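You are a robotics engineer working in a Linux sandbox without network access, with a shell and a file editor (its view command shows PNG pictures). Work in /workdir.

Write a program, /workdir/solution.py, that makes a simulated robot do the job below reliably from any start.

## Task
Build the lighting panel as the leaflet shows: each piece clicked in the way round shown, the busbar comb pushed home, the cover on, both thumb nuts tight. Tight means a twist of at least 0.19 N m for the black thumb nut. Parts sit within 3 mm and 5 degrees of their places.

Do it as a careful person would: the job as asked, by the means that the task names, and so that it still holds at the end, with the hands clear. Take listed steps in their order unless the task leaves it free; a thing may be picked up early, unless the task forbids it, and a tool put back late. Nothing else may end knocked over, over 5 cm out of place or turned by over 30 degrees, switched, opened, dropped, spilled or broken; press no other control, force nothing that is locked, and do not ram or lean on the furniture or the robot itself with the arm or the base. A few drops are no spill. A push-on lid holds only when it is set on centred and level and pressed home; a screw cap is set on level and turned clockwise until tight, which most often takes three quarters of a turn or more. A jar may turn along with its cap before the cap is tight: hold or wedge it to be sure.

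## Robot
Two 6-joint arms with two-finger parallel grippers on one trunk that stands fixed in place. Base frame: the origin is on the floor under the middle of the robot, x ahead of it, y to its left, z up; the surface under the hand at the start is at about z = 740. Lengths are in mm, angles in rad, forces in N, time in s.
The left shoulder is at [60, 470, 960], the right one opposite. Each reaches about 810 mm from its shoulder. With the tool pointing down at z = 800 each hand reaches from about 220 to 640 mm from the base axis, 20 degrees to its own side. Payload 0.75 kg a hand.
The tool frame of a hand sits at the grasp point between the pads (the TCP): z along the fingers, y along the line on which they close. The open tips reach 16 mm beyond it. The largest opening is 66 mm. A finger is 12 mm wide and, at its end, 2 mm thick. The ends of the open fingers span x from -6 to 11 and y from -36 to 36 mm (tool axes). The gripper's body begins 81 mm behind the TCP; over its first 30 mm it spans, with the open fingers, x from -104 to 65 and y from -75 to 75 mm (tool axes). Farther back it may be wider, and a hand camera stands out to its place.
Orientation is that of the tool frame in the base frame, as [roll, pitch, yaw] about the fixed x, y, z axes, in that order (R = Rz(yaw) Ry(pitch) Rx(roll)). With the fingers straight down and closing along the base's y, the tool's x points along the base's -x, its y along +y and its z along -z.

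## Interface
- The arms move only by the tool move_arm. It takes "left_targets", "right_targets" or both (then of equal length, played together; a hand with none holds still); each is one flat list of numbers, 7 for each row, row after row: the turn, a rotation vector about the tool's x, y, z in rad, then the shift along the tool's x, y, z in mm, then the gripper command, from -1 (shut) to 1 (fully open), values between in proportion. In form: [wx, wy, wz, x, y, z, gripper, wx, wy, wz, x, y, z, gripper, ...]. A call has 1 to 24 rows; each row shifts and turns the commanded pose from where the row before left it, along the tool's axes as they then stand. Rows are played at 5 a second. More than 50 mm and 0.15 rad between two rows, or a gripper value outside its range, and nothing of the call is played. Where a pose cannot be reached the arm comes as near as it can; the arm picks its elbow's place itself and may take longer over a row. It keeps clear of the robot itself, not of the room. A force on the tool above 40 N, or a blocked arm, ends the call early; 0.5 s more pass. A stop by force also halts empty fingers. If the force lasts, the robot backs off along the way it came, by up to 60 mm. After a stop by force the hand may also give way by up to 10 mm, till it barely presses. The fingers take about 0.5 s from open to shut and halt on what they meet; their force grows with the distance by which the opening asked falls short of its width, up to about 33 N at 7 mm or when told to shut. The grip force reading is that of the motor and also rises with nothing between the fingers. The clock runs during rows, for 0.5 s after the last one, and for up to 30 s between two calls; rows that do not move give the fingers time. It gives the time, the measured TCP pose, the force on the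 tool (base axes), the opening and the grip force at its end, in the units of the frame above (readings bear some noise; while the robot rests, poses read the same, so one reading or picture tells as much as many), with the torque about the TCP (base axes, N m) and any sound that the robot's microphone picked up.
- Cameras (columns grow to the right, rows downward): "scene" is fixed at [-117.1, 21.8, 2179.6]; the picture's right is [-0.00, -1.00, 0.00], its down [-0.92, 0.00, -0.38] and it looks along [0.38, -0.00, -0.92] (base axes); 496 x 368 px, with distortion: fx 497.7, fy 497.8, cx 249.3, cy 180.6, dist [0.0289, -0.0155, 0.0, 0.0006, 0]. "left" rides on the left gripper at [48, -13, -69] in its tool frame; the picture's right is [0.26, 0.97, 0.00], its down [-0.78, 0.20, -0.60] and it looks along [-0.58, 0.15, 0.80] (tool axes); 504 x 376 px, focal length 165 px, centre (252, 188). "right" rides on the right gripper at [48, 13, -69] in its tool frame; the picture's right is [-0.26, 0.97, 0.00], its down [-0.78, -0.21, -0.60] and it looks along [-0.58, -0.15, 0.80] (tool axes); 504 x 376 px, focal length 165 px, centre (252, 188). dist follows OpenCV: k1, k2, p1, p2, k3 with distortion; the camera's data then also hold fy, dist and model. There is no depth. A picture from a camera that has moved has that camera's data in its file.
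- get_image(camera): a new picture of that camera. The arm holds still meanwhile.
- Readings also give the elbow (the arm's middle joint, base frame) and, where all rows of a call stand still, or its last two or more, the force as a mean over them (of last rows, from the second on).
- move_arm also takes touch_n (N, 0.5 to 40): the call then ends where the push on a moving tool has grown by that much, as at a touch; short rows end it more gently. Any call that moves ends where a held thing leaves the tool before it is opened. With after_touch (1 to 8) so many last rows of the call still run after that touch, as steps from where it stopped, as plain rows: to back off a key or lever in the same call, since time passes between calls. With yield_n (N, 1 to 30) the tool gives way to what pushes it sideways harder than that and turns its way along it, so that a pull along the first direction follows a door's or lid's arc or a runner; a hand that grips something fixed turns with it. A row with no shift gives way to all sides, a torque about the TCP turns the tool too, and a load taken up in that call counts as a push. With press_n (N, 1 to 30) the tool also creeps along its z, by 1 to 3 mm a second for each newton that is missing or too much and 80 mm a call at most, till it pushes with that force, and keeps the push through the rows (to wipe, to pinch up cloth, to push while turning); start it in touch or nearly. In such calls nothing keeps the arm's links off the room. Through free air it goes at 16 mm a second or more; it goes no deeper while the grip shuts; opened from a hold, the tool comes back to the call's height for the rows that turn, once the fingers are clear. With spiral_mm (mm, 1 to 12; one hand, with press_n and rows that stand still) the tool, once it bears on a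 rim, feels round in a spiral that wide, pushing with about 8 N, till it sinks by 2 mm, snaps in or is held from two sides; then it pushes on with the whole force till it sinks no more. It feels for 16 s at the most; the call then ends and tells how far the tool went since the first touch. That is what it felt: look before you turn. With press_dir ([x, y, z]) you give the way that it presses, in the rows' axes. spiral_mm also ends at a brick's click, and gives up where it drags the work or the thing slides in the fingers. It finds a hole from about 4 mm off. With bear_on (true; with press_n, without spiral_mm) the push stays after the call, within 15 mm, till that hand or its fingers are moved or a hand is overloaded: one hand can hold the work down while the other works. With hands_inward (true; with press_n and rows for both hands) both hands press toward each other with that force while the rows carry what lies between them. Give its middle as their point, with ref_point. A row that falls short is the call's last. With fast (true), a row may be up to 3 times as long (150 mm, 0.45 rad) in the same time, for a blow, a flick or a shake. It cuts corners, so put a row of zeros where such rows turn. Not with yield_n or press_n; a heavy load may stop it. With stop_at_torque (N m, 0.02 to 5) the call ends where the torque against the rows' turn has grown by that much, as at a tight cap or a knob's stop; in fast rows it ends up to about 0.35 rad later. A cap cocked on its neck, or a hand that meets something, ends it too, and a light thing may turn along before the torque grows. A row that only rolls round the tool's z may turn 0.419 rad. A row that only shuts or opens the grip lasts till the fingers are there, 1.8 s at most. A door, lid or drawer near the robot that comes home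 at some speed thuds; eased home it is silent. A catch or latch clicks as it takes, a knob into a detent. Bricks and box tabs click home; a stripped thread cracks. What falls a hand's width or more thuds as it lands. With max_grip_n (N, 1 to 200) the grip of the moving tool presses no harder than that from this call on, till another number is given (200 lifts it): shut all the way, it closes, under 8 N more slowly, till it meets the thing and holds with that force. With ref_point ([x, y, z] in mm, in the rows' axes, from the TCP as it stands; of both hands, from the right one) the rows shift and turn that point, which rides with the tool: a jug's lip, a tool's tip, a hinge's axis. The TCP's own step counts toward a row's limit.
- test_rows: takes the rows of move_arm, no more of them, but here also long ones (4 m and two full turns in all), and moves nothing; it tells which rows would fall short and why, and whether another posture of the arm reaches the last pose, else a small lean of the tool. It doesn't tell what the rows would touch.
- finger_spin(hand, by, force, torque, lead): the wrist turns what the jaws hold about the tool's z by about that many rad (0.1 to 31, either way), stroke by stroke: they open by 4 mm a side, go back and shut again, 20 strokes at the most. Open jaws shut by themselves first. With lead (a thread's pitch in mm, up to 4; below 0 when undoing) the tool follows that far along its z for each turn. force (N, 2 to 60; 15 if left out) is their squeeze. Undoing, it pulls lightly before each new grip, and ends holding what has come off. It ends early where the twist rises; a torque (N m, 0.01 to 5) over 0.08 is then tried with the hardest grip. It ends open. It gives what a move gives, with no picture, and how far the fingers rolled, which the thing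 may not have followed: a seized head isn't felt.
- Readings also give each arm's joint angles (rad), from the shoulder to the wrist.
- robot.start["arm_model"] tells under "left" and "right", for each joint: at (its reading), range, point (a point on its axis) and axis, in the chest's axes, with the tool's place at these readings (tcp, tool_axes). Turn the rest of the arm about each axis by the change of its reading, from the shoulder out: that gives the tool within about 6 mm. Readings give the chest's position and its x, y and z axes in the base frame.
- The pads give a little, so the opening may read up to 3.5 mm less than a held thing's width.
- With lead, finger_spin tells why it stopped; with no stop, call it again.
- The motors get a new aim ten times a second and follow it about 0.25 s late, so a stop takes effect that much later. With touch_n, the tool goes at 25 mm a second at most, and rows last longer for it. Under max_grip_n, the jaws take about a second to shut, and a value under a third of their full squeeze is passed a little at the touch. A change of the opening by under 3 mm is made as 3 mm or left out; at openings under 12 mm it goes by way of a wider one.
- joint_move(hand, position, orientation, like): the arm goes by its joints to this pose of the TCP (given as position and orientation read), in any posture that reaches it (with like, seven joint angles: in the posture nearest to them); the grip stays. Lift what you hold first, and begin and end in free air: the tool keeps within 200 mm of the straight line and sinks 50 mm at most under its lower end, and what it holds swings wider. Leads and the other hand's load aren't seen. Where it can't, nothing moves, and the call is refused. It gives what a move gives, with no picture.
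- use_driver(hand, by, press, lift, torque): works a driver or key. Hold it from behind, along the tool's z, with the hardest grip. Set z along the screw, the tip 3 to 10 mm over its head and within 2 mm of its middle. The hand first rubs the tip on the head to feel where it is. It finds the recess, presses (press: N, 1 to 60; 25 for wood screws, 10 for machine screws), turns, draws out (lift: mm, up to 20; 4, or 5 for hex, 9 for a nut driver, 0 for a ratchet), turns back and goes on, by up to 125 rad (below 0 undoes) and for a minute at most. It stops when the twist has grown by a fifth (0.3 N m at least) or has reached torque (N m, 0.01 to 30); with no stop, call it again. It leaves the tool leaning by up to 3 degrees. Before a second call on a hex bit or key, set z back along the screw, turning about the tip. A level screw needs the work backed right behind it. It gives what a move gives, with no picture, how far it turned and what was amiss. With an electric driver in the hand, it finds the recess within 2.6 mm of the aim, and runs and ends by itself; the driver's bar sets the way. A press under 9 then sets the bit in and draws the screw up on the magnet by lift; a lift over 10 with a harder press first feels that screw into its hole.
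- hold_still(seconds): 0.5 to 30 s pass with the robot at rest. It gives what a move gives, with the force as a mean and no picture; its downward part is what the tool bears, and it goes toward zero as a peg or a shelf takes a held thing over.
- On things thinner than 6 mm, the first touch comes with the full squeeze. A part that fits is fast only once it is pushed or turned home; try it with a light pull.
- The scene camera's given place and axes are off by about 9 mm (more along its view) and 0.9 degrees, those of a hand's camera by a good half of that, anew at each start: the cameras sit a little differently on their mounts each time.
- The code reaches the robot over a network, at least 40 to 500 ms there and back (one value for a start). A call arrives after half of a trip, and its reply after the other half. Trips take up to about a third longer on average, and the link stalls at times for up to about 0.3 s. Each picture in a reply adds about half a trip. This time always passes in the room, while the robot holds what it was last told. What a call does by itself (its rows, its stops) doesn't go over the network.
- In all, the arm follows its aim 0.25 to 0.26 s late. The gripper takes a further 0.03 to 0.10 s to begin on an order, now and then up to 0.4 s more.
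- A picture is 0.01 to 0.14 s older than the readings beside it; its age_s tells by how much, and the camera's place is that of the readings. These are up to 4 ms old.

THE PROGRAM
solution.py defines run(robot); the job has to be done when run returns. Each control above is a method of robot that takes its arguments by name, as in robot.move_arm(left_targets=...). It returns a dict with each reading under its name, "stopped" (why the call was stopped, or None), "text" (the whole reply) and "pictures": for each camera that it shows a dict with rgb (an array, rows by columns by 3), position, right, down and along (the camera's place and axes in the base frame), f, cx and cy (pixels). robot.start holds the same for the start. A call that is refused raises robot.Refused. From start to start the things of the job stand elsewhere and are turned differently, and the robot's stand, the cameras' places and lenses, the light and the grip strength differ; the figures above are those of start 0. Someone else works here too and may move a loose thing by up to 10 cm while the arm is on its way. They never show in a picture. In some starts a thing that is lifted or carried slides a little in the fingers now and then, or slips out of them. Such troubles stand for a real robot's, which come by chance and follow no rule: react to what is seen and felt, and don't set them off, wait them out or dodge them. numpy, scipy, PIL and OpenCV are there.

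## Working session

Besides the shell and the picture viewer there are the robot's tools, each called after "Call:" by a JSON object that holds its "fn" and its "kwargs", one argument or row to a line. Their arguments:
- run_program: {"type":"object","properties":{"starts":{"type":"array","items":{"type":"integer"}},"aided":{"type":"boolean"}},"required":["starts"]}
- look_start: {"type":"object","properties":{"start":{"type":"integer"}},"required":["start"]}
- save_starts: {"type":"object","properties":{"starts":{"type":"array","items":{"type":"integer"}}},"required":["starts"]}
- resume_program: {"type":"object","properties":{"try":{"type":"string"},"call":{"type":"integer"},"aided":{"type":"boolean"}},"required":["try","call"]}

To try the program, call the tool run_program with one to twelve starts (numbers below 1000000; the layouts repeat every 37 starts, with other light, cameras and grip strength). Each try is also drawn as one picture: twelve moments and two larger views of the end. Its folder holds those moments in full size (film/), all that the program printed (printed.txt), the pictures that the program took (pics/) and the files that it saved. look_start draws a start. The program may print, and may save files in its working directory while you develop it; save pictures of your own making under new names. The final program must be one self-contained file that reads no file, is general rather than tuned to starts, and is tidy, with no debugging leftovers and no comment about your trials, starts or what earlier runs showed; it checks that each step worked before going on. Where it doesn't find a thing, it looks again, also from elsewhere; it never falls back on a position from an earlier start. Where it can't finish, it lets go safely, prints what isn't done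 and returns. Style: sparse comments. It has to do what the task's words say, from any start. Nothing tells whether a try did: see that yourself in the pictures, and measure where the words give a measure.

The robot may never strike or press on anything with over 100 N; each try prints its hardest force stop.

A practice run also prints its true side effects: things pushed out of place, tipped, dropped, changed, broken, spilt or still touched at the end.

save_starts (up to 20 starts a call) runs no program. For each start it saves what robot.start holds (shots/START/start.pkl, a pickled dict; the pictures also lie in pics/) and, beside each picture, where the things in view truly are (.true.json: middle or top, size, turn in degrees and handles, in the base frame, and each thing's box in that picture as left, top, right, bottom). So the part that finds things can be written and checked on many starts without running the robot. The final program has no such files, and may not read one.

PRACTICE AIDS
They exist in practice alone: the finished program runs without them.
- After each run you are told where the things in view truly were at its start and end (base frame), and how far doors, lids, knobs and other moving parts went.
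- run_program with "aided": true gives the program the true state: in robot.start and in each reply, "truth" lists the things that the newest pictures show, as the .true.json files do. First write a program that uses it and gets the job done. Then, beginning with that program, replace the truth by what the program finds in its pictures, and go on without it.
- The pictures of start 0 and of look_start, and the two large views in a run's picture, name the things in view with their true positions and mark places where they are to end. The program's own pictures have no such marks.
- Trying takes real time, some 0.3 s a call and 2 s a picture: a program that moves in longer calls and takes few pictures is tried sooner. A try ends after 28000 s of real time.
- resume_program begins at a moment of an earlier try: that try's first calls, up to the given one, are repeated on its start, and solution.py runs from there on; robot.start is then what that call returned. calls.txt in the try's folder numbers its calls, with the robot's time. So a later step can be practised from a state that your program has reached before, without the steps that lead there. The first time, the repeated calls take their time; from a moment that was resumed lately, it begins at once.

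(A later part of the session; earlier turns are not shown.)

```bash
cd /workdir && cat src/10_geom.py src/20_shape.py src/30_parts.py
```

```text
"""Builds the lighting panel: two bars, ten rail pieces, the comb, the cover and two thumb nuts."""
import itertools

import cv2
import numpy as np
from scipy.spatial.transform import Rotation

DEG = np.pi / 180
TABLE = 740.0
HANDS = ('left', 'right')
X, Y, Z = np.eye(3)


# ---------------------------------------------------------------- poses

def rot(v):
    a = float(np.sqrt(v[0] * v[0] + v[1] * v[1] + v[2] * v[2]))
    if a < 1e-12:
        return np.eye(3)
    k = np.array([[0, -v[2], v[1]], [v[2], 0, -v[0]], [-v[1], v[0], 0]]) / a
    return np.eye(3) + np.sin(a) * k + (1 - np.cos(a)) * k @ k


def rotvec(R):
    return Rotation.from_matrix(R[:3, :3]).as_rotvec()


def frame(R=None, p=(0, 0, 0)):
    M = np.eye(4)
    if R is not None:
        M[:3, :3] = R
    M[:3, 3] = p
    return M


def inv(M):
    return frame(M[:3, :3].T, -M[:3, :3].T @ M[:3, 3])


def apply(M, pts):
    return np.asarray(pts, float) @ M[:3, :3].T + M[:3, 3]


def shifted(M, d):
    return frame(M[:3, :3], M[:3, 3] + d)


def twisted(M, t, about):
    """M turned by t[3:] about a point and shifted by t[:3], both in the outer axes."""
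    R = rot(t[3:])
    return frame(R @ M[:3, :3], about + R @ (M[:3, 3] - about) + t[:3])


def gap(A, B, point=(0, 0, 0)):
    """The twist, about a point that rides with A, which takes A to B."""
    return np.r_[apply(B, point) - apply(A, point), rotvec(B[:3, :3] @ A[:3, :3].T)]


def carry(src, dst):
    """Matrix that restates a twist about src as a twist about dst."""
    r = np.asarray(dst) - src
    A = np.eye(6)
    A[:3, 3:] = [[0, r[2], -r[1]], [-r[2], 0, r[0]], [r[1], -r[0], 0]]
    return A


def norm(v):
    return float(np.linalg.norm(v))


def unit(v):
    return np.asarray(v, float) / max(norm(v), 1e-9)


def spread(mm, deg):
    """Covariance of a twist from its deviations in mm and degrees."""
    return np.diag(np.r_[np.ones(3) * mm, np.ones(3) * deg * DEG] ** 2)


# ---------------------------------------------------------------- shapes

CORNERS = np.array(list(itertools.product((0, 1), repeat=3)))
BOX_EDGES = np.array([(a, b) for a in range(8) for b in range(a) if bin(a ^ b).count('1') == 1])
RING = np.c_[np.cos(np.arange(17) * np.pi / 8), np.sin(np.arange(17) * np.pi / 8), np.zeros(17)]


class Shape:
    """Boxes (x0, x1, y0, y1, z0, z1, colour) and upright cylinders (x, y, radius, z0, z1, colour)."""

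    def __init__(self, boxes, cylinders=()):
        self.boxes, self.cylinders = list(boxes), list(cylinders)
        rows = self.boxes + [(x - r, x + r, y - r, y + r, a, b, c) for x, y, r, a, b, c in cylinders]
        span = np.sort(np.array([r[:6] for r in rows], float).reshape(-1, 3, 2), axis=2)
        self.lo, self.hi = span[..., 0], span[..., 1]
        self.colour = np.array([r[6] for r in rows], float)
        self.round = np.arange(len(rows)) >= len(boxes)
        self.bounds = np.array([self.lo.min(0), self.hi.max(0)])
        self.centre, self.corners = self.bounds.mean(0), self.bounds[0] + CORNERS * (self.bounds[1] - self.bounds[0])
        self.radius = norm(self.bounds[1] - self.centre)
        lines = []
        for lo, hi, is_round in zip(self.lo, self.hi, self.round):
            flat = hi[2] - lo[2] < 0.5
            if is_round:
                for z in (hi[2],) if flat else (lo[2], hi[2]):
                    ring = RING * (hi[0] - lo[0]) * 0.506 + np.r_[(lo + hi)[:2] / 2, z]
                    lines += list(zip(ring[:-1], ring[1:]))
            else:
                lines += [e for e in (lo + CORNERS * (hi - lo))[BOX_EDGES] if not flat or e[:, 2].min() == hi[2]]
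        self.lines = np.array(lines)

    def plus(self, other, at):
        """This shape with another one added at a place."""
        x, y, z = at
        return Shape(self.boxes + [(*np.add(b[:6], (x, x, y, y, z, z)), b[6]) for b in other.boxes],
                     self.cylinders + [(*np.add(c[:5], (x, y, 0, z, z)), c[5]) for c in other.cylinders])

    def segments(self, eye):
        """Its edges, with the outlines that the cylinders show to this eye."""
        lines = [self.lines]
        for lo, hi in zip(self.lo[self.round], self.hi[self.round]):
            mid, r = (lo + hi)[:2] / 2, (hi[0] - lo[0]) / 2
            d = eye[:2] - mid
            turn = np.arccos(min(1.0, r / max(norm(d), 1e-6)))
            for a in np.arctan2(d[1], d[0]) + np.array([turn, -turn]):
                p = mid + r * np.array([np.cos(a), np.sin(a)])
                lines.append([[np.r_[p, lo[2]], np.r_[p, hi[2]]]])
        return np.concatenate(lines)

    def hit(self, eye, rays):
        """Depth, colour and normal where the rays first meet it."""
        rays = np.where(np.abs(rays) < 1e-7, 1e-7, rays).astype(np.float32)
        near, far = [], []
        for k in range(3):
            a = np.outer(1 / rays[:, k], (self.lo[:, k] - eye[k]).astype(np.float32))
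            b = np.outer(1 / rays[:, k], (self.hi[:, k] - eye[k]).astype(np.float32))
            near.append(np.minimum(a, b))
            far.append(np.maximum(a, b))
        if self.round.any():
            c = (self.lo + self.hi)[self.round, :2] / 2 - eye[:2]
            r = (self.hi - self.lo)[self.round, 0] / 2
            a = (rays[:, :2] ** 2).sum(1)[:, None]
            b = rays[:, :2] @ c.T
            disc = b * b - a * ((c * c).sum(1) - r * r)
            root = np.sqrt(np.maximum(disc, 0))
            near[0][:, self.round] = near[1][:, self.round] = np.where(disc > 0, (b - root) / a, np.inf)
            far[0][:, self.round] = far[1][:, self.round] = (b + root) / a
        t = np.maximum(np.maximum(near[0], near[1]), near[2])
        t[(t > np.minimum(np.minimum(far[0], far[1]), far[2])) | (t < 0)] = np.inf
        i, k = np.arange(len(rays)), t.argmin(1)
        axis = np.argmax([n[i, k] for n in near], axis=0)
        return t[i, k], self.colour[k], -np.eye(3)[axis] * np.sign(rays)

    def distance(self, pts):
        """Distance from the points to it; negative inside."""
        d = np.abs(pts[:, None] - (self.lo + self.hi) / 2) - (self.hi - self.lo) / 2
        if self.round.any():
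            r = (self.hi - self.lo)[self.round, 0] / 2
            d[:, self.round, 0] = np.hypot(d[:, self.round, 0] + r, d[:, self.round, 1] + r) - r
            d[:, self.round, 1] = -1e3
        return (np.sqrt((np.maximum(d, 0) ** 2).sum(2)) + np.minimum(d.max(2), 0)).min(1)


def skin(shape, pitch):
    """Points over a shape's surface."""
    pts = []
    for lo, hi, is_round in zip(shape.lo, shape.hi, shape.round):
        u = np.array(list(itertools.product(*[np.linspace(0, 1, 2 + int(d / pitch) + is_round) for d in hi - lo])))
        u = u[((u == 0) | (u == 1)).any(1)] - 0.5
        if is_round:
            u[:, :2] /= np.maximum(2 * np.linalg.norm(u[:, :2], axis=1), 1)[:, None]
        if hi[2] - lo[2] > 0.5:
            pts.append(lo + (u + 0.5) * (hi - lo))
    return np.concatenate(pts)


WOOD = np.array([200.0, 168, 122])


def cast(things, eye, rays):
    """Depth, expected colour and index of what the rays meet among (shape, pose) pairs; -1 is the bench."""
    depth = np.where(rays[:, 2] < -1e-6, (TABLE - eye[2]) / np.minimum(rays[:, 2], -1e-6), 1e6)
    colour = np.tile(WOOD, (len(rays), 1))
    owner = np.full(len(rays), -1)
    length = np.linalg.norm(rays, axis=1)
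    for k, (shape, pose) in enumerate(things):
        c = apply(pose, shape.centre) - eye
        near = np.flatnonzero(c @ c - np.maximum(rays @ c / length, 0) ** 2 < shape.radius ** 2)
        if not len(near):
            continue
        t, col, normal = shape.hit((eye - pose[:3, 3]) @ pose[:3, :3], rays[near] @ pose[:3, :3])
        up = (normal @ pose[2, :3])[:, None]
        col = col * (np.array([0.6, 0.565, 0.52]) + np.where(up > 0, up * [0.4, 0.435, 0.48], up * 0.2))
        first = t < depth[near]
        near = near[first]
        depth[near], colour[near], owner[near] = t[first], col[first], k
    return depth, colour, owner


# ---------------------------------------------------------------- the kit
# Frame of each part as it is fitted: x along the rail, y away from the robot, z up from its foot.

WHITE, SLATE, STEEL, BLACK, GREY = (232, 220, 196), (100, 98, 95), (220, 210, 192), (62, 59, 53), (122, 118, 109)
RED, YELLOW, GREEN, BLUE = (197, 60, 48), (239, 182, 45), (68, 146, 72), (66, 100, 172)
BRASS, CREAM, COPPER = (185, 140, 50), (222, 196, 146), (185, 100, 48)
BOTH = (-1, 1)
HALF_TURN = frame(rot(Z * np.pi))


def walls(x0, x1, y0, y1, t, z0, z1, colour):
    return [(x0, x1, y0, y0 + t, z0, z1, colour), (x0, x1, y1 - t, y1, z0, z1, colour),
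            (x0, x0 + t, y0 + t, y1 - t, z0, z1, colour), (x1 - t, x1, y0 + t, y1 - t, z0, z1, colour)]


def base_shape():
    shelf = (116, 113, 108)
    boxes = [(-141, 141, -96, 96, 0, 3, SLATE), *walls(-143, 143, -98, 98, 3, 0, 22, SLATE),
             *walls(-107.4, -8.6, 57.3, 82.7, 4.3, 3, 7.7, BLUE), *walls(8.6, 107.4, 57.3, 82.7, 4.3, 3, 7.7, GREEN),
             (-108.2, 108.2, 42.5, 56, 3, 3.2, WHITE), (-60.2, 60.2, -81.2, -42.9, 3, 14, shelf),
             (-108.2, 120.3, -12.5, 12.5, 3, 4, STEEL), (-116.7, -108.2, -25.6, 25.6, 3, 39, SLATE)]
    for s in BOTH:
        boxes += [(s * 54.3, s * 60.2, -69.3, -43, 14, 19, shelf), (-108.2, 120.3, s * 12.5, s * 17.5, 9.5, 10.5, STEEL),
                  (-108.2, 120.3, s * 12.5, s * 13.5, 3, 9.5, STEEL)]
    rounds = [c for s in BOTH for c in ((s * 128.6, 0, 7.2, 3, 51, SLATE), (s * 128.6, 0, 2.4, 51, 68.5, STEEL))]
    return Shape(boxes, rounds + [(s * 123.8, t * 78.9, 2.5, 4, 4.4, (170, 170, 170)) for s in BOTH for t in BOTH])


def saddle(w, y, z, colour):
    """A body with a slot for the rail."""
    return [(-w, w, -y, y, 5.4, z, colour)] + [(-w, w, s * 17.9, s * y, 0, 5.4, colour) for s in BOTH]


def module(w, lever=None, colour=None, boxes=(), rounds=(), y=41):
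    boxes = saddle(w, y, 44, WHITE) + [(-w, w, -22.5, 22.5, 44, 68, WHITE), *boxes]
    if lever:
        boxes += [(*lever, -17.6, -7.6, 68, 76.6, colour), (0.5 - w, w - 0.5, 13.6, 21, 68, 68.2, colour)]
    if y > 40:
        rounds = [(x, s * 32, 3.8, 44, 44.2, (85, 80, 72)) for x in ((-9, 9) if w > 10 else (0,)) for s in BOTH] + list(rounds)
    return Shape(boxes, rounds)


def cover_shape():
    boxes = walls(-143, 143, -98, 98, 3, 0, 29, WHITE) + [(-49, 49, -63, -49, 32, 52.3, GREY)]
    for s in BOTH:
        boxes += [(-143, 143, s * 23.3, s * 98, 29, 32, WHITE), (s * 108.6, s * 143, -23.3, 23.3, 29, 32, WHITE)]
    return Shape(boxes, [(s * 128.6, 0, 3.6, 32, 32.1, (50, 40, 30)) for s in BOTH])


BASE = base_shape()
FLAT, ON_SIDE, ON_END = [np.eye(3)], [rot(Y * s * np.pi / 2) for s in BOTH], [rot(X * s * np.pi / 2) for s in BOTH]


class Kind:
    """A sort of part. Each of its faces is (middle, closing axis, half sizes of the face pair's box, penalty)."""

    def __init__(self, name, shape, faces, rests, turns=1, rise=20, lean=50, clarity=0.48):
        self.name, self.shape, self.faces, self.rests, self.clarity = name, shape, faces, rests, clarity
        self.stands, self.rise, self.lean = rests, rise, lean * DEG
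        self.skin = skin(shape, max(12, shape.radius / 7))
        self.turns = [frame(rot(Z * 2 * np.pi * k / turns)) for k in range(turns)]

    def resting(self, R, xy):
        low = ((self.shape.lo[:, None] + CORNERS * (self.shape.hi - self.shape.lo)[:, None]) @ R[2]).min()
        return frame(R, np.r_[xy[:2] - (R @ self.shape.centre)[:2], TABLE - low])


def rail_kind(name, w, y=41, turns=1, **looks):
    faces = [((0, 0, 56), 1, (w, 22.5, 12), 0.0), ((0, 0, 30), 0, (w, y, 28), 0.5)]
    faces += [((0, s * (y + 22.5) / 2, 22), 2, (w, (y - 22.5) / 2, 22), 1.5) for s in BOTH]
    return Kind(name, module(w, y=y, **looks), faces, FLAT + ON_SIDE, turns, clarity=0.38 if w < 10 and y > 40 else 0.48)


def breaker(name, colour):
    return rail_kind(name, 8.9, lever=(-6.4, 6.4), colour=colour, boxes=[(-6.9, 6.9, -16, 0.5, 68, 68.2, BLACK)])


def bar(name, colour):
    shape = Shape([(-45, 45, -8, 8, 0, 18, colour), (-42, 42, -4.3, 4.3, 18, 25.8, BRASS)])
    faces = [((x, 0, 11.5), 1, (20, 8, 6.8), abs(x) / 40) for x in (-22, 0, 22)]
    faces += [((x, 0, 13), 2, (15, 8, 13), 0.2) for x in (-24, 24)]
    return Kind(name, shape, faces, FLAT + ON_END[:1], 2, clarity=0.4)


MAIN = rail_kind('red main switch', 17.9, lever=(-15.6, 15.6), colour=RED)
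TRIP = rail_kind('black earth leakage trip', 17.9, lever=(-15.5, 1.6), colour=BLACK, rounds=[(10, -11.4, 3.5, 68, 71, YELLOW)])
TIMER = rail_kind('grey time switch', 17.9, rounds=[(0, -8.6, 13.3, 68, 71.7, GREY), (0, -8.6, 10, 71.7, 72.6, WHITE)])
BLANK = rail_kind('white blanking piece', 8.9, y=32, turns=2)
GREEN_BREAKER, YELLOW_BREAKER = breaker('green breaker', GREEN), breaker('yellow breaker', YELLOW)
BLUE_BREAKER = breaker('blue breaker', BLUE)
NEUTRAL, EARTH = bar('blue neutral bar', BLUE), bar('green earth bar', GREEN)
STOP = Kind('black end stop', Shape(saddle(5, 26, 36, BLACK)),
            [((0, 0, 26), 1, (5, 26, 10), 0.0), ((0, 0, 22), 0, (5, 26, 14), 0.5), ((0, 0, 20.7), 2, (5, 12, 15.3), 1.0)],
            FLAT + ON_SIDE[:1], 2)
COMB = Kind('busbar comb', Shape([(-53.5, 53.5, -13, 0.6, 0, 16.5, CREAM)]
                                 + [(x - 2.4, x + 2.4, 0.6, 12.2, 8, 10.8, COPPER) for x in range(-45, 46, 18)]),
            [((0, -6.2, 12.5), 1, (9, 6.8, 4), 0.0)], FLAT, clarity=0.38)
COVER = Kind('white panel cover', cover_shape(), [((0, -56, 42), 1, (20, 7, 10), 0.0)], FLAT, rise=50)
NUT = Kind('black thumb nut', Shape([], [(0, 0, 12.8, 3, 17, BLACK), (0, 0, 8, 0, 3, BLACK)]),
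           [((0, 0, 9), 1, (12, 13, 8), 0.0)], FLAT, 24, lean=1, clarity=0.4)

RAIL = [(MAIN, -90), (TRIP, -54), (GREEN_BREAKER, -27), (GREEN_BREAKER, -9), (YELLOW_BREAKER, 9), (BLUE_BREAKER, 27),
        (BLUE_BREAKER, 45), (TIMER, 72), (BLANK, 99), (STOP, 113)]
STEPS = [(NEUTRAL, (-58, 70, 3)), (EARTH, (58, 70, 3)), *[(kind, (x, 0, 5.1)) for kind, x in RAIL],
         (COMB, (0, -41.6, 14)), (COVER, (0, 0, 22)), (NUT, (-128.6, 0, 54)), (NUT, (128.6, 0, 54))]
```

```bash
cd /workdir && cat src/40_view.py src/45_hand.py
```

```text
# ---------------------------------------------------------------- pictures

TINT = np.array([[1 / 3, 1 / 3, 1 / 3], [0.6, 0, -0.6], [-0.45, 0.9, -0.45]], np.float32)
HUE = np.array([[1 / 3, 1 / 3, 1 / 3], [1, 0, -1], [-0.6, 1, -0.4]], np.float32)


def hues(rgb):
    """Brightness, warmth and greenness on a log scale."""
    return np.log(np.maximum(rgb, 0) + 12) @ HUE.T


class View:
    """A picture without distortion, the pose of its camera and the pixels that the robot hides."""

    def __init__(self, picture, pose, hand=None, angles=None):
        self.pose, self.hand, self.angles, self.f = pose, hand, angles, float(picture['f'])
        self.centre = np.array([picture['cx'] - 0.5, picture['cy'] - 0.5])
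        rgb = np.asarray(picture['rgb'])
        if picture.get('dist') is not None:
            K = np.array([[self.f, 0, self.centre[0]], [0, picture.get('fy', self.f), self.centre[1]], [0, 0, 1]])
            K2 = K.copy()
            K2[1, 1] = self.f
            maps = cv2.initUndistortRectifyMap(K, np.array(picture['dist'], float), None, K2, rgb.shape[1::-1], cv2.CV_32FC1)
            rgb = cv2.remap(rgb, *maps, cv2.INTER_CUBIC, borderMode=cv2.BORDER_REPLICATE)
        self.raw = rgb.astype(np.float32)
        self.size = np.array(rgb.shape[1::-1])
        self.hidden = np.zeros(rgb.shape[:2], np.uint8)
        self.balance(np.ones(3))

    def balance(self, gain):
        self.rgb = self.raw * np.float32(gain)
        self.tint = cv2.GaussianBlur(self.rgb @ TINT.T, (0, 0), 0.6)
        self.hue = hues(cv2.GaussianBlur(self.rgb, (0, 0), 0.5))

    def project(self, pts):
        q = (pts - self.pose[:3, 3]) @ self.pose[:3, :3]
        return q[..., :2] / np.maximum(q[..., 2:], 1.0) * self.f + self.centre, q[..., 2]

    def grain(self, pts):
        """Roughly the size of a pixel at these points, counted coarser for a slanting view."""
        d = pts - self.pose[:3, 3]
        depth = d @ self.pose[:3, 2]
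        return np.where(depth > 0, depth / self.f * np.sqrt(np.linalg.norm(d, axis=-1) / np.maximum(-d[..., 2], 20)), np.inf)

    def rays(self, px):
        return np.c_[(px - self.centre) / self.f, np.ones(len(px))] @ self.pose[:3, :3].T

    def on_plane(self, px, z):
        r = self.rays(np.atleast_2d(px))
        return self.pose[:3, 3] + r * ((z - self.pose[2, 3]) / np.minimum(r[:, 2:], -1e-3))

    def free(self, px, margin=2):
        inside = ((px >= margin) & (px < self.size - 1 - margin)).all(-1)
        i = np.rint(np.clip(px, 0, self.size - 1)).astype(int)
        return inside & (self.hidden[i[..., 1], i[..., 0]] == 0)

    def sample(self, px, image=None):
        px = np.asarray(px, np.float32)
        flat = px.reshape(-1, 2)
        grid = np.resize(flat, (-(-len(flat) // 512) or 1, 512, 2))
        out = cv2.remap(self.rgb if image is None else image, grid, None, cv2.INTER_LINEAR, borderMode=cv2.BORDER_REPLICATE)
        return out.reshape(-1, *out.shape[2:])[:len(flat)].reshape(*px.shape[:-1], *out.shape[2:])


class Edges:
    """Points along the edges that one thing should show in a view, with the step in colour across each."""

    def __init__(self, view, shape, pose, others=(), step=2.5):
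        eye, R = view.pose[:3, 3], view.pose[:3, :3]
        lines = apply(pose, shape.segments(apply(inv(pose), eye)))
        a, b = (lines[:, 0] - eye) @ R, (lines[:, 1] - eye) @ R
        lo, hi = np.zeros(len(a)), np.ones(len(a))
        w, h = view.size / 2 / view.f + 0.02
        for plane in ([1, 0, w], [-1, 0, w], [0, 1, h], [0, -1, h]):
            da, db = a @ plane, b @ plane
            cut = da / np.where(da == db, 1e-9, da - db)
            lo = np.where(da < 0, np.where(db < 0, 2, np.maximum(lo, cut)), lo)
            hi = np.where(db < 0, np.minimum(hi, cut), hi)
        k = np.flatnonzero(hi > lo)
        za, zb = (np.maximum(a[k, 2] + s[k] * (b - a)[k, 2], 1) for s in (lo, hi))
        pa, pb = ((a[k] + s[k, None] * (b - a)[k])[:, :2] / z[:, None] * view.f for s, z in ((lo, za), (hi, zb)))
        length = np.linalg.norm(pb - pa, axis=1)
        count = np.where(length > 0.5, np.maximum(np.rint(length / step), 1), 0).astype(int)
        j = np.repeat(np.arange(len(k)), count)
        s = (np.arange(len(j)) - np.repeat(np.cumsum(count) - count, count) + 0.5) / count[j]
        px = pa[j] + s[:, None] * (pb - pa)[j] + view.centre
        keep = view.free(px)
        j, s, px = j[keep], s[keep], px[keep]
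        line = k[j]
        along = lo[line] + (hi - lo)[line] * s * za[j] / (s * za[j] + (1 - s) * zb[j])
        pts = lines[line, 0] + along[:, None] * (lines[line, 1] - lines[line, 0])
        normal = (pb - pa)[j] @ [[0, 1], [-1, 0]] / length[j, None]
        z = (pts - eye) @ R[:, 2]
        things = [(shape, pose), *others]
        seen = np.flatnonzero(cast(things, eye, view.rays(px))[0] > z - 0.4)
        sides = cast(things, eye, view.rays(np.r_[px[seen] + 1.1 * normal[seen], px[seen] - 1.1 * normal[seen]]))
        plus, minus = sides[1].reshape(2, -1, 3)
        jump = (plus - minus) @ TINT.T
        strong = np.linalg.norm(jump, axis=1) > 14
        i = seen[strong]
        self.view, self.pts, self.px, self.normal = view, pts[i], px[i], normal[i]
        self.line, self.along = line[i], along[i]
        self.contrast = np.linalg.norm(jump[strong], axis=1)
        self.jump = jump[strong] / self.contrast[:, None]
        self.weight = np.minimum(length[j] / count[j] / 2.5, step / 2.5)[i] * np.minimum(self.contrast / 45, 1)
        self.weight *= np.where(self.pts[:, 2] < TABLE + 1.0, 0.5, 1)
        self.centre = apply(pose, shape.centre)
        m = np.c_[self.normal * view.f, -((self.px - view.centre) * self.normal).sum(1)] / z[i, None] @ R.T
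        self.J = np.c_[m, np.cross(self.pts - self.centre, m)]

    def rate(self, d):
        """From slopes of the tint across the edges: their size the expected way, and their likeness (0 to 1)."""
        g = np.einsum('n...c,nc->n...', d, self.jump)
        side = np.sqrt(np.maximum((d * d).sum(-1) - g * g, 0))
        s = np.maximum(g - 0.5 * side - 1.5, 0)
        return g, s / (s + (3 + 0.1 * self.contrast).reshape(-1, *[1] * (g.ndim - 1)))

    def scan(self, reach):
        """Finds the likely edges within reach (pixels) of each point."""
        offsets = np.arange(-reach - 2, reach + 3.0)
        px = self.px[:, None] + offsets[:, None] * self.normal[:, None]
        t = self.view.sample(px, self.view.tint)
        g, like = self.rate(t[:, 2:] - t[:, :-2])
        mid = g[:, 1:-1]
        peak = (mid >= g[:, :-2]) & (mid > g[:, 2:]) & self.view.free(px[:, 2:-2], 1)
        self.like = like[:, 1:-1] * peak
        best = np.argsort(-self.like, axis=1)[:, :4]
        sub = 0.5 * (g[:, :-2] - g[:, 2:]) / np.minimum(g[:, :-2] - 2 * mid + g[:, 2:], -1e-6)
        self.found = np.take_along_axis(offsets[2:-2] + np.clip(sub, -0.5, 0.5), best, 1)
        self.sure = np.take_along_axis(self.like, best, 1)

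    def match(self, twist, scale):
        """Residual and weight of the best candidate of each point after this twist."""
        r = self.found - (self.J @ twist)[:, None]
        w = self.sure * np.exp(-0.5 * (r / scale) ** 2)
        i, k = np.arange(len(r)), w.argmax(1)
        return r[i, k], w[i, k] * self.weight

    def settle(self, twist, prior, bias, scales):
        """Robust least squares from a first twist; prior is an information matrix about -bias."""
        for scale in scales:
            r, w = self.match(twist, scale)
            H = self.J.T @ (self.J * (w / (2 * scale * scale))[:, None])
            twist = twist + np.linalg.solve(H + prior, self.J.T @ (w * r) / (2 * scale * scale) - prior @ (twist + bias))
        return twist, H


class Fit:
    """The pose that best lays a shape's edges on a picture, from a guess with covariance cov about its centre."""

    def __init__(self, view, shape, pose, cov, others=()):
        cov = cov + spread(0.02, 0.02)
        prior, root = np.linalg.inv(cov), np.linalg.cholesky(cov)
        self.pose, self.twist, self.info, self.share, self.support = pose, np.zeros(6), np.zeros((6, 6)), 0.0, 0.0
        rng = np.random.default_rng(0)
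        for stage in range(4):
            e = self.edges = Edges(view, shape, self.pose, others)
            if e.weight.sum() < 3:
                self.share = self.support = 0.0
                return
            sigma = float(np.percentile(np.linalg.norm(e.J @ root, axis=1), 80)) * (1, 0.35, 0, 0)[stage]
            reach = int(np.clip(3 * sigma + 2, 3, 30))
            e.scan(reach)
            starts = [np.zeros(6)]
            if sigma > 1:
                tries = rng.normal(size=(1500, 6)) @ root.T * (1.15, 0.4)[stage]
                blur = cv2.GaussianBlur(e.like.astype(np.float32), (2 * reach + 1, 1), max(0.8, sigma / 4), borderType=0)
                i = np.arange(0, len(e.J), 1 + len(e.J) // 400)
                at = np.clip(np.rint(e.J[i] @ tries.T).astype(int) + reach, 0, 2 * reach)
                starts += list(tries[np.argsort(-(e.weight[i] @ blur[i[:, None], at]))[:8]])
            scales = np.r_[np.geomspace(max(1.2, sigma / 3), 0.8, 5), 0.7, 0.7]
            results = []
            for t in starts:
                t, H = e.settle(t, prior, self.twist, scales)
                results.append((e.match(t, 0.9)[1].sum() - 0.3 * (t + self.twist) @ prior @ (t + self.twist), t, H))
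            _, t, self.info = max(results, key=lambda r: r[0])
            self.pose = twisted(self.pose, t, e.centre)
            self.twist = gap(pose, self.pose, shape.centre)
            self.support = float(e.match(t, 0.9)[1].sum())
            self.share = self.support / e.weight.sum()
            if sigma <= 1 and np.abs(e.J @ t).max() < 0.8:
                break
        self.strain = float(self.twist @ prior @ self.twist)


def sweep(view, shape, poses, radius, others=(), keep=3):
    """Slides each pose over the bench within radius; gives the best (score, pose) pairs."""
    results = []
    slopes = None
    for pose in poses:
        e = Edges(view, shape, pose, others, step=3.0)
        if e.weight.sum() < 3:
            continue
        i = np.arange(0, len(e.px), 1 + len(e.px) // 120)
        move = [view.project(e.pts[i] + d)[0] - e.px[i] for d in (X, Y)]
        scale = float(np.sqrt(np.median((move[0] ** 2 + move[1] ** 2).sum(1)) / 2))
        if slopes is None:
            blur = float(np.clip(0.035 * shape.radius * scale, 0.6, 2.5))
            smooth = cv2.GaussianBlur(view.tint, (0, 0), blur)
            slopes = [cv2.Sobel(smooth, -1, a, 1 - a, ksize=1) * (0.6 + 0.5 * blur) * (view.hidden == 0)[..., None] for a in (1, 0)]
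        pitch = max(1.4 * blur / scale, radius / 12)
        grid = np.mgrid[-radius:radius + 1e-6:pitch, -radius:radius + 1e-6:pitch].reshape(2, -1).T
        grid = grid[np.linalg.norm(grid, axis=1) <= radius * 1.1]
        px = e.px[i, None] + move[0][:, None] * grid[:, :1] + move[1][:, None] * grid[:, 1:]
        d = sum(view.sample(px, slopes[a]) * e.normal[i, a, None, None] for a in (0, 1))
        e.jump, e.contrast = e.jump[i], e.contrast[i]
        score = e.weight[i] @ (e.rate(d)[1] * view.free(px)) / (e.weight[i].sum() + 2)
        results.append((float(score.max()), shifted(pose, np.r_[grid[score.argmax()], 0])))
    return sorted(results, key=lambda r: -r[0])[:keep]


# ---------------------------------------------------------------- the hand and its camera
# Finger points are in tool axes, with y counted outward from the jaw.

BLADE = np.array([(8.6, 2.4, 15.4), (7, 0, 15.4), (-0.9, 0, 15.4), (-0.9, 2.4, 15.4), (-26, 7, -54), (21, 31, -52),
                  (-24, 31, -52), (17, 6, -57)])
HEEL = np.array([(x, y, z) for x, z in ((19, -39), (25, -47), (25, -58), (22, -75), (-22, -75), (-22, -60)) for y in (7, 30)])
OUTLINE = np.array([[(15.9, 17.42, -20), (8.57, 2.37, 15.36)], [(-0.85, -0.07, 15.3), (-22.93, 6.08, -45)],
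                    [(7.02, 0, 15.36), (-0.85, -0.07, 15.3)]])


def on_finger(pts, width, side):
    return (pts + Y * width / 2) * [1, side, 1]


def finger_points():
    z = np.array([15.4, 12, 8, 4, 0, -5, -10, -16, -23, -30, -38, -46, -55, -65, -75])
    x0, x1, y0, y1 = (np.interp(-z, [-15.4, 20, 45, 60, 81], v) for v in
                      ([-1.5, -14.5, -23, -26, -22], [8.6, 16, 23, 25, 22], [0, 3.5, 6, 7, 7], [2.6, 17.4, 28, 31, 30]))
    return np.concatenate([np.c_[x0 + a * (x1 - x0), y0 + b * (y1 - y0), z] for a in (0, 0.5, 1) for b in (0, 1)])


FINGER = finger_points()
PALM = Shape([(-25, 20, -75, 75, -100, -81, BLACK), (-104, -58, -23, 23, -136, -97, BLACK), (-60, -15, -23, 23, -145, -100, BLACK),
              (18, 66, -26, 26, -98, -72, BLACK), (-32, 32, -32, 32, -220, -115, BLACK)])
PALM_POINTS = skin(PALM, 16)
TIP = np.array([3.0, 0, 15.4])
BERTH = np.r_[np.tile(np.interp(-FINGER[:, 2], [-15.4, 10, 60], [0, 1.5, 4]), 2), np.full(len(PALM_POINTS), 7.0)]


def hand_points(width):
    return np.vstack([on_finger(FINGER, width, -1), on_finger(FINGER, width, 1), PALM_POINTS])


def hide_fingers(view, mount, width):
    for side, hull in itertools.product(BOTH, (BLADE, HEEL)):
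        q = apply(inv(mount), on_finger(hull, width, side))
        px = q[:, :2] / np.maximum(q[:, 2:], 2) * view.f + view.centre
        cv2.fillConvexPoly(view.hidden, cv2.convexHull(np.rint(px).astype(np.int32)), 1)
    view.hidden = cv2.dilate(view.hidden, np.ones((5, 5), np.uint8))


def find_mount(shots, nominal):
    """The camera's pose in the tool frame, from the fingers' outlines in (picture, opening) pairs."""
    views = [(View(picture, nominal), width) for picture, width in shots]
    for view, _ in views:
        view.grey = cv2.GaussianBlur(view.raw.mean(2), (0, 0), 0.6)

    def drawn(view, width, side, x):
        view.pose = twisted(nominal, x, nominal[:3, 3])
        a, b = np.swapaxes(view.project(on_finger(OUTLINE, width, side))[0], 0, 1)
        way = (b - a) / np.linalg.norm(b - a, axis=1)[:, None]
        normal = way @ [[0, 1], [-1, 0]]
        inside = view.project(on_finger(np.array([3.0, 8, -15]), width, side))[0]
        return a, b, normal * -np.sign(((inside - a) * normal).sum(1))[:, None]

    def measure(x, reach):
        found, offsets = [], np.arange(-reach - 3, reach + 2.1, 0.5)
        for (view, width), side in itertools.product(views, BOTH):
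            for k, (a, b, normal) in enumerate(zip(*drawn(view, width, side, x))):
                length = norm(b - a)
                s = np.arange(max(3, length - 90) if k == 0 else 3, length - 2.5, 1.5 if k == 2 else 5)
                if len(s) and (k == 0 or width / 2 - side * view.pose[1, 3] > 9):
                    px = a + s[:, None] * (b - a) / length
                    grey = view.sample(px[:, None] + offsets[:, None] * normal, view.grey)
                    slope = (grey[:, 6:] - grey[:, 2:-4]) * (grey[:, :-6] < 75)
                    i, j = np.arange(len(s)), np.clip(slope.argmax(1), 1, slope.shape[1] - 2)
                    bend = np.minimum(slope[i, j - 1] - 2 * slope[i, j] + slope[i, j + 1], -1e-3)
                    at = offsets[j + 4] + np.clip(0.25 * (slope[i, j - 1] - slope[i, j + 1]) / bend, -0.5, 0.5)
                    found.append((view, width, side, k, (px + at[:, None] * normal)[(slope[i, j] > 25) & view.free(px, 3)]))
        return found

    def misses(x, found):
        lines = [drawn(view, width, side, x) for view, width, side, _, _ in found]
        return np.concatenate([(px - a[k]) @ normal[k] for (*_, k, px), (a, _, normal) in zip(found, lines)])

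    x, prior = np.zeros(6), np.linalg.inv(spread(4, 0.35))
    for reach, scale in ((30, 14), (22, 9), (12, 5), (8, 3), (5, 2), (3, 1), (3, 0.7)):
        found = measure(x, reach)
        for _ in range(4):
            r = misses(x, found)
            J = np.array([(misses(x + d * 1e-4, found) - r) * 1e4 for d in np.eye(6)]).T
            w = 4 / (1 + (r / scale) ** 2) ** 2
            x = x - np.linalg.solve(J.T @ (J * w[:, None]) + prior, J.T @ (w * r) + prior @ x)
    return twisted(nominal, x, nominal[:3, 3]), int((np.abs(misses(x, found)) < 0.8).sum())


def camera_pose(picture):
    R = np.array([picture['right'], picture['down'], picture['along']], float).T
    return frame(Rotation.from_matrix(R).as_matrix(), picture['position'])


def usual_mount(side):
    R = np.array([[0.2562 * side, 0.9666, 0], [-0.7757, 0.2056 * side, -0.5966], [-0.5767, 0.1529 * side, 0.8025]]).T
    return frame(Rotation.from_matrix(R).as_matrix(), (47.7, -12.65 * side, -69.3))
```

```bash
cd /workdir && cat src/50_arm.py src/60_sight.py
```

```text
# ---------------------------------------------------------------- arms

UPPER, FORE, WRIST, CRANK = 300.0, 300.0, 199.8, 59.55
LOW = np.array([-2.6, -1.6, 0.24, -2.85, 0.2, -2.85])
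STIFFNESS = np.array([73, 260, 225, 54, 65, 22]) * 1000
HIGH = np.array([2.6, 1.17, 2.9, 2.85, 2.1, 2.85])


def about_y(a):
    c, s, o = np.cos(a), np.sin(a), np.zeros_like(a)
    return np.stack([c, o, s, o, o + 1, o, -s, o, c], -1).reshape(*np.shape(a), 3, 3)


def about_z(a):
    c, s, o = np.cos(a), np.sin(a), np.zeros_like(a)
    return np.stack([c, -s, o, s, c, o, o, o, o + 1], -1).reshape(*np.shape(a), 3, 3)


def forward(shoulder, q):
    """Tool poses for rows of joint angles."""
    q = np.moveaxis(np.asarray(q, float), -1, 0)
    upper = about_z(q[0]) @ about_y(q[1])
    fore = upper @ about_y(q[2])
    M = np.zeros((*q.shape[1:], 4, 4))
    M[..., :3, :3] = fore @ about_z(q[3]) @ about_y(q[4]) @ about_z(q[5])
    M[..., :3, 3] = shoulder + upper @ [CRANK, 0, UPPER] + fore[..., 2] * FORE + M[..., :3, 2] * WRIST
    M[..., 3, 3] = 1
    return M


def inverse(shoulder, M):
    """Joint angles for tool poses, elbow up, and the distance from the shoulder to the wrist."""
    w = M[..., :3, 3] - WRIST * M[..., :3, 2] - shoulder
    span, upper, bend = np.linalg.norm(w, axis=-1), np.hypot(CRANK, UPPER), np.arctan2(CRANK, UPPER)
    waist = np.arctan2(w[..., 1], w[..., 0])
    elbow = np.arccos(np.clip((span ** 2 - upper ** 2 - FORE ** 2) / (2 * upper * FORE), -1, 1))
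    lean = np.arctan2(np.hypot(w[..., 0], w[..., 1]), w[..., 2]) - np.arctan2(FORE * np.sin(elbow), upper + FORE * np.cos(elbow))
    R = np.swapaxes(about_z(waist) @ about_y(lean + elbow), -1, -2) @ M[..., :3, :3]
    return np.stack([waist, lean - bend, elbow + bend, np.arctan2(R[..., 1, 2], R[..., 0, 2]),
                     np.arccos(np.clip(R[..., 2, 2], -1, 1)), np.arctan2(R[..., 2, 1], -R[..., 2, 0])], -1), span


def between(A, B, step=8.0, turn=0.05):
    """Poses along the straight way from A to B, without A."""
    t = gap(A, B)
    n = int(max(norm(t[:3]) / step, norm(t[3:]) / turn)) + 1
    return np.array([twisted(A, t * k / n, A[:3, 3]) for k in range(1, n + 1)])


class Arm:
    """One arm. Poses and angles are true ones, that is readings plus offset; read and aim are in the motors' terms."""

    def __init__(self, robot, hand, listen):
        self.robot, self.hand, self.listen = robot, hand, listen
        self.side = 1 if hand == 'left' else -1
        self.shoulder = np.array([60.0, 470.0 * self.side, 960.0])
        self.offset, self.root = np.zeros(6), self.shoulder
        self.note(robot.start)
        self.aim, self.grip, self.adrift = self.commanded(self.read), 1.0, True
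        self.learnt, self.known = np.zeros((2, 6)), np.zeros((2, 6), bool)
        self.load = self.hold = self.grasp = None
        self.home = np.array([-1.6 * self.side, -0.4, 1.8, 0, 1.7, 0])

    def note(self, reply):
        h = self.hand
        if h + '_position' in reply:
            self.told = frame(Rotation.from_euler('xyz', reply[h + '_orientation']).as_matrix(), reply[h + '_position'])
            self.read = inverse(self.shoulder, self.told)[0]
            self.width = reply.get(h + '_width', getattr(self, 'width', 66.0))
            self.force = np.array(reply.get(h + '_ft_force', np.zeros(3)))

    @property
    def q(self):
        return self.read + self.offset

    @property
    def pose(self):
        return self.place(self.q)

    @property
    def away(self):
        return np.abs(self.q - self.home).max() > 0.05

    def place(self, q):
        return forward(self.root, q)

    def solve(self, M):
        return inverse(self.root, M)[0]

    def hide(self, view):
        """Marks the pixels that this arm covers."""
        q, tool = self.q, self.pose
        elbow = self.root + about_z(q[0]) @ about_y(q[1]) @ [CRANK, 0, UPPER]
        joints = [self.root - Z * 130, self.root, elbow, *apply(tool, [Z * -WRIST, Z * -100, Z * 15])]
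        radii = np.array([100, 65, 65, 55, 110, 50])
        s = np.arange(0, 5.01, 0.125)
        px, depth = view.project(np.array([np.interp(s, range(6), c) for c in np.transpose(joints)]).T)
        for p, d, r in zip(px, depth, np.interp(s, range(6), radii)):
            if d > r and np.abs(p).max() < 2000:
                cv2.circle(view.hidden, (int(p[0]), int(p[1])), int(r * view.f / d * np.hypot(1, norm(p - view.centre) / view.f)), 1, -1)

    def room(self, M):
        """How far the poses lie within the arm's reach and joint ranges, roughly in mm."""
        q, span = inverse(self.root, M)
        q = q - self.offset
        return np.minimum(np.minimum(q - LOW, HIGH - q).min(-1) * 100, np.minimum(601 - span, span - 200))

    def raised(self, q, rise):
        """These joint angles with the wrist lifted, drawn in where the reach ends."""
        if not rise:
            return q
        M = shifted(self.place(q), Z * rise)
        wrist = M[:3, 3] - WRIST * M[:3, 2] - self.root
        level = min(norm(wrist[:2]), np.sqrt(max(598 ** 2 - wrist[2] ** 2, 0)))
        M[:2, 3] += unit(wrist[:2]) * level - wrist[:2]
        lifted = self.solve(M)
        return np.clip(lifted if np.abs(lifted - q).max() < 1 else np.r_[lifted[:3], q[3:]], LOW + self.offset, HIGH + self.offset)

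    def commanded(self, angles):
        return forward(self.shoulder, angles)

    def lead(self, angles, way):
        """By how much the aim must lead joints that travel this way (-1 to 1), for their friction and sag."""
        fore = about_y(angles[1] + angles[2])
        axes = np.array([fore[:, 2], (fore @ about_z(angles[3]))[:, 1]])
        tool = fore @ about_z(angles[3]) @ about_y(angles[4])[:, 2]
        reach = np.sin(angles[1] + 0.2) + fore[0, 2] + 0.5 * tool[0]
        sag = np.r_[0, 0.1 + 0.66 * reach, 0.52, axes @ np.cross(Z, tool) * [0.4, 0.25] - [0, 0.08], 0]
        band = np.array([0.2, 0.2 + 0.28 * reach, 0.34, 0.1, 0.1, 0.24])
        return (band * way - sag) * DEG + self.learnt[0] * (1 - way) / 2 + self.learnt[1] * (1 + way) / 2

    def learn(self, travel):
        """Notes the lag of joints that have just travelled, or that lag more than was thought possible."""
        lag = inverse(self.shoulder, self.aim)[0] - self.read
        for k, way in enumerate(BOTH):
            news = np.clip(lag - self.lead(self.read, way * np.ones(6)), -0.012, 0.012)
            shown = (travel * way > 0) | (news * way > 0)
            self.learnt[k] += news * shown * np.where(self.known[k], 0.6, 1)
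            self.learnt[1 - k] += news * shown * ~self.known.any(0)
            self.known[k] |= shown

    def rows(self, aims):
        rows, A = [], self.aim
        for goal in aims:
            for B in between(A, goal, 48, 0.145):
                step = np.r_[rotvec(A[:3, :3].T @ B[:3, :3]), (B - A)[:3, 3] @ A[:3, :3]]
                rows.append(([*np.where(np.abs(step) < 1e-9, 0, step), self.grip], B))
                A = B
        return rows

    def play(self, aims, rest=3, **options):
        """Plays commanded poses and lets the joints come to rest; gives the reason if the call ended early."""
        rows = self.rows([*aims, *[aims[-1]] * rest])
        for k in range(0, len(rows), 24):
            some, before = rows[k:k + 24], self.aim
            reply = self.robot.move_arm(**{self.hand + '_targets': [float(v) for row, _ in some for v in row]}, **options)
            self.listen(reply)
            self.aim = some[-1][1]
            why = reply['stopped'] or ('out of reach' if 'out of reach' in reply['text'] else None)
            if why:
                way = np.concatenate([between(A, B, 0.5) for A, B in itertools.pairwise([before] + [B for _, B in some])])
                on_line = way[np.linalg.norm(way[:, :3, 3] - self.told[:3, 3], axis=1).argmin()]
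                self.aim, self.adrift = on_line if 'line' in why else self.told, True
                return why
        return None

    def follow(self, path, pace=1.0, **options):
        """Travels through these joint angles, easing in and out."""
        self.learnt[:], self.known[:] = 0, False
        path = np.vstack([self.q, path]) - self.offset
        path = np.vstack([np.linspace(a, b, 2 + int(np.abs(b - a).max() / 0.02))[:-1] for a, b in itertools.pairwise(path)] + [path[-1]])
        poses = self.commanded(path)
        cost = np.maximum(np.linalg.norm(np.diff(poses[:, :3, 3], axis=0), axis=1) / 36,
                          np.linalg.norm(np.diff(poses[:, :3, :3], axis=0), axis=(1, 2)) / 0.17)
        along = np.r_[0, np.cumsum(cost + 1e-9)] / pace
        marks = [along[-1]]
        while True:
            step = min(1.0, 0.15 + 0.8 * (along[-1] - marks[-1]), 0.3 + 0.5 * marks[-1])
            if marks[-1] - step < 0.05:
                break
            marks.append(marks[-1] - step)
        stops = np.array([np.interp(marks[::-1], along, joint) for joint in path.T]).T
        way, last, aims = np.zeros(6), self.read, []
        for angles in stops:
            moved = np.abs(angles - last) > 0.1 * DEG
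            way, last = np.where(moved, np.sign(angles - last), way), np.where(moved, angles, last)
            aims.append(angles + self.lead(angles, way))
        why = self.play(self.commanded(aims), **options)
        if not why:
            self.learn(way * (np.abs(path[-1] - path[max(0, len(path) - 8)]) > DEG))
        return why

    def nudge(self, goal, point, **options):
        """One plain shift that takes a point of the tool to the goal, allowing for the play of the joints."""
        before, aim = self.read, self.aim
        low, high = self.lead(before, -np.ones(6)), self.lead(before, np.ones(6))
        for _ in range(90):
            angles = inverse(self.shoulder, aim)[0]
            miss = goal - apply(self.place(np.clip(before, angles - high, angles - low) + self.offset), point)
            if norm(miss) < 0.15:
                break
            aim = shifted(aim, unit(miss) * max(0.2, 0.5 * norm(miss)))
        why = self.play(between(self.aim, aim, 12), **options)
        if not why:
            self.learn((self.read - before) * (np.abs(self.read - before) > 0.12 * DEG))
        return why

    def settle(self, M, point=(0, 0, 0), within=(1.0, 1.0, 1.0), tries=5, **options):
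        """Steps until a point that rides with the tool is in place."""
        goal = apply(M, point)
        for _ in range(tries):
            if norm((goal - apply(self.pose, point)) / within) < 1 or self.nudge(goal, point, **options):
                break
        return norm((goal - apply(self.pose, point)) / within) < 1

    def bear(self, M, point, forces, **options):
        """Winds the soft joints up so that a point of the tool, held at M, pushes with these forces in turn."""
        q = self.solve(M)
        J = (self.place(q + np.eye(6) * 1e-5) - M) @ np.r_[point, 1] * 1e5
        q = q - self.offset
        torques = np.asarray(forces) @ J[:, :3].T
        way = np.clip(torques / STIFFNESS / (0.1 * DEG), -1, 1)
        self.learnt[:], self.known[:] = 0, False
        return self.play(self.commanded([q + self.lead(q, w) + t / STIFFNESS for w, t in zip(way, torques)]), **options)

    def line(self, M, pace=0.5, **options):
        return self.follow(self.solve(between(self.pose, M)), pace, **options)

    def push(self, shift, step=10, **options):
        """Shifts the commanded pose as it stands."""
        return self.play(between(self.aim, shifted(self.aim, shift), step), **options)

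    def jaws(self, width, **options):
        self.grip = float(np.clip(width / 33 - 1, -1, 1))
        return self.play([self.aim], **options)

    def anchor(self):
        """Makes the commanded pose a known one again; for free air only."""
        if self.adrift:
            q = self.read
            M = self.commanded(q + self.lead(q, np.zeros(6)))
            like = np.array([q[0], q[1], 0, q[2], q[3], q[4], q[5]]) * [-self.side, 1, 1, 1, -self.side, 1, -self.side]
            self.listen(self.robot.joint_move(hand=self.hand, position=M[:3, 3].tolist(), like=like.tolist(),
                                              orientation=Rotation.from_matrix(M[:3, :3]).as_euler('xyz').tolist()))
            self.aim, self.adrift = M, False


# ---------------------------------------------------------------- calibration

DOWN = np.diag([-1.0, 1, -1])


def upright(x, y, yaw):
    return frame(rot(Z * yaw), (x, y, TABLE))


def plan_view(view, z=TABLE, cell=3.0):
    """The picture laid flat on the bench: colours, whether each cell is in view, and the cells' places."""
    places = np.moveaxis(np.mgrid[150:950:cell, -850:850:cell], 0, -1)
    px, depth = view.project(np.dstack([places, np.full(places.shape[:2], z)]))
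    return view.sample(px), view.free(px) & (depth > 0), places


def white_balance(view):
    """Gains that give the bench its usual colour."""
    rgb, seen, places = plan_view(view, cell=8.0)
    rgb = rgb[seen & (places[..., 0] > 250) & (places[..., 0] < 750) & (np.abs(places[..., 1]) < 600)]
    if len(rgb) < 50:
        return None
    rgb = rgb[rgb.sum(1) > 0.75 * np.percentile(rgb.sum(1), 75)]
    warmth = np.log((rgb[:, 0] + 1) / (rgb[:, 2] + 1))
    return WOOD / np.median(rgb[warmth > np.percentile(warmth, 70) - 0.15], axis=0)


class Survey:
    """Least squares for the offsets of the joints and shoulders and the base's pose, from sightings of the base."""

    SIGMA = np.r_[np.tile(np.r_[np.array([0.8, 0.4, 0.5, 2.5, 2.5, 3]) * DEG, 4, 4, 2], 2), 200, 200, 0.5]

    def __init__(self, arms, mounts):
        self.arms, self.mounts, self.sightings = arms, mounts, []
        self.start = np.r_[np.zeros(18), 430, 0, -np.pi / 2]
        self.x, self.cov = self.start.copy(), np.diag(self.SIGMA ** 2)

    @property
    def base(self):
        return upright(*self.x[18:])

    def camera(self, hand, angles, x=None):
        x = (self.x if x is None else x)[9 * HANDS.index(hand):]
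        return forward(self.arms[hand].shoulder + x[6:9], angles + x[:6]) @ self.mounts[hand]

    def miss(self, hand, angles, seen, x):
        return gap(upright(*x[18:]), self.camera(hand, angles, x) @ seen, BASE.centre)

    def slope(self, *sighting):
        r = self.miss(*sighting, self.x)
        return r, np.array([(self.miss(*sighting, self.x + d) - r) * 1e5 for d in np.eye(len(self.x)) * 1e-5]).T

    def play(self, view):
        """What the model leaves out, as a covariance of the base's apparent pose."""
        A = carry(view.pose[:3, 3], apply(self.base, BASE.centre))
        return A @ spread(1.0, 0.25) @ A.T

    def doubt(self, view):
        _, J = self.slope(view.hand, view.angles, inv(view.pose) @ self.base)
        return J @ self.cov @ J.T + self.play(view)

    def add(self, view, fit):
        noise = np.linalg.inv(fit.info / 4 + np.linalg.inv(spread(100, 30))) + self.play(view)
        self.sightings.append(((view.hand, view.angles, inv(view.pose) @ fit.pose), np.linalg.inv(noise)))
        for again in range(4):
            H = np.diag(self.SIGMA ** -2)
            g = H @ (self.x - self.start)
            for sighting, W in self.sightings:
                r, J = self.slope(*sighting)
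                W = W / (1 + (r @ W @ r / 40 if again > 1 else 0))
                H, g = H + J.T @ W @ J, g + J.T @ W @ r
            self.cov = np.linalg.inv(H)
            self.x = self.x - self.cov @ g
        for k, hand in enumerate(HANDS):
            arm = self.arms[hand]
            arm.offset, arm.root = self.x[9 * k:9 * k + 6], arm.shoulder + self.x[9 * k + 6:9 * k + 9]


def find_base(view):
    """The dark tray on the bench."""
    rgb, seen, places = plan_view(view, TABLE + 10)
    dark = (rgb[..., 0] < 140) & (rgb[..., 0] < 1.15 * rgb[..., 2] + 5) & seen & (places[..., 0] > 260)
    score = 2.2 * cv2.blur(dark.astype(np.float32), (95, 65)) - cv2.blur(dark.astype(np.float32), (125, 95))
    middle = places.reshape(-1, 2)[(score * (places[..., 0] < 700)).argmax()]
    guesses = sweep(view, BASE, [upright(*middle, a * DEG) for a in range(-130, -49, 4)], 40)
    fits = [Fit(view, BASE, pose, spread((6, 6, 15), (2, 2, 2.5))) for _, pose in guesses]
    return max((f for f in fits if f.share > 0.35 and f.support > 150), key=lambda f: f.support, default=None)


def attitudes(tilts=(0, 15, 30, 45), yaws=12):
    """Tool orientations that point more or less down."""
    leans = [rot(tilt * DEG * np.array([np.cos(a), np.sin(a), 0])) for tilt in tilts for a in np.arange(8 if tilt else 1) * np.pi / 4]
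    return np.array([lean @ rot(Z * 2 * np.pi * k / yaws) @ DOWN for lean in leans for k in range(yaws)])


def viewpoints(mount, target, distance, Rs, rise=0.5):
    """Tool poses from which the camera shows the target clear of the fingers."""
    M = np.tile(np.eye(4), (len(Rs), 1, 1))
    M[:, :3, :3] = Rs
    M[:, :3, 3] = target - Rs @ apply(mount, distance * unit([0, -rise, 1]))
    return M
```

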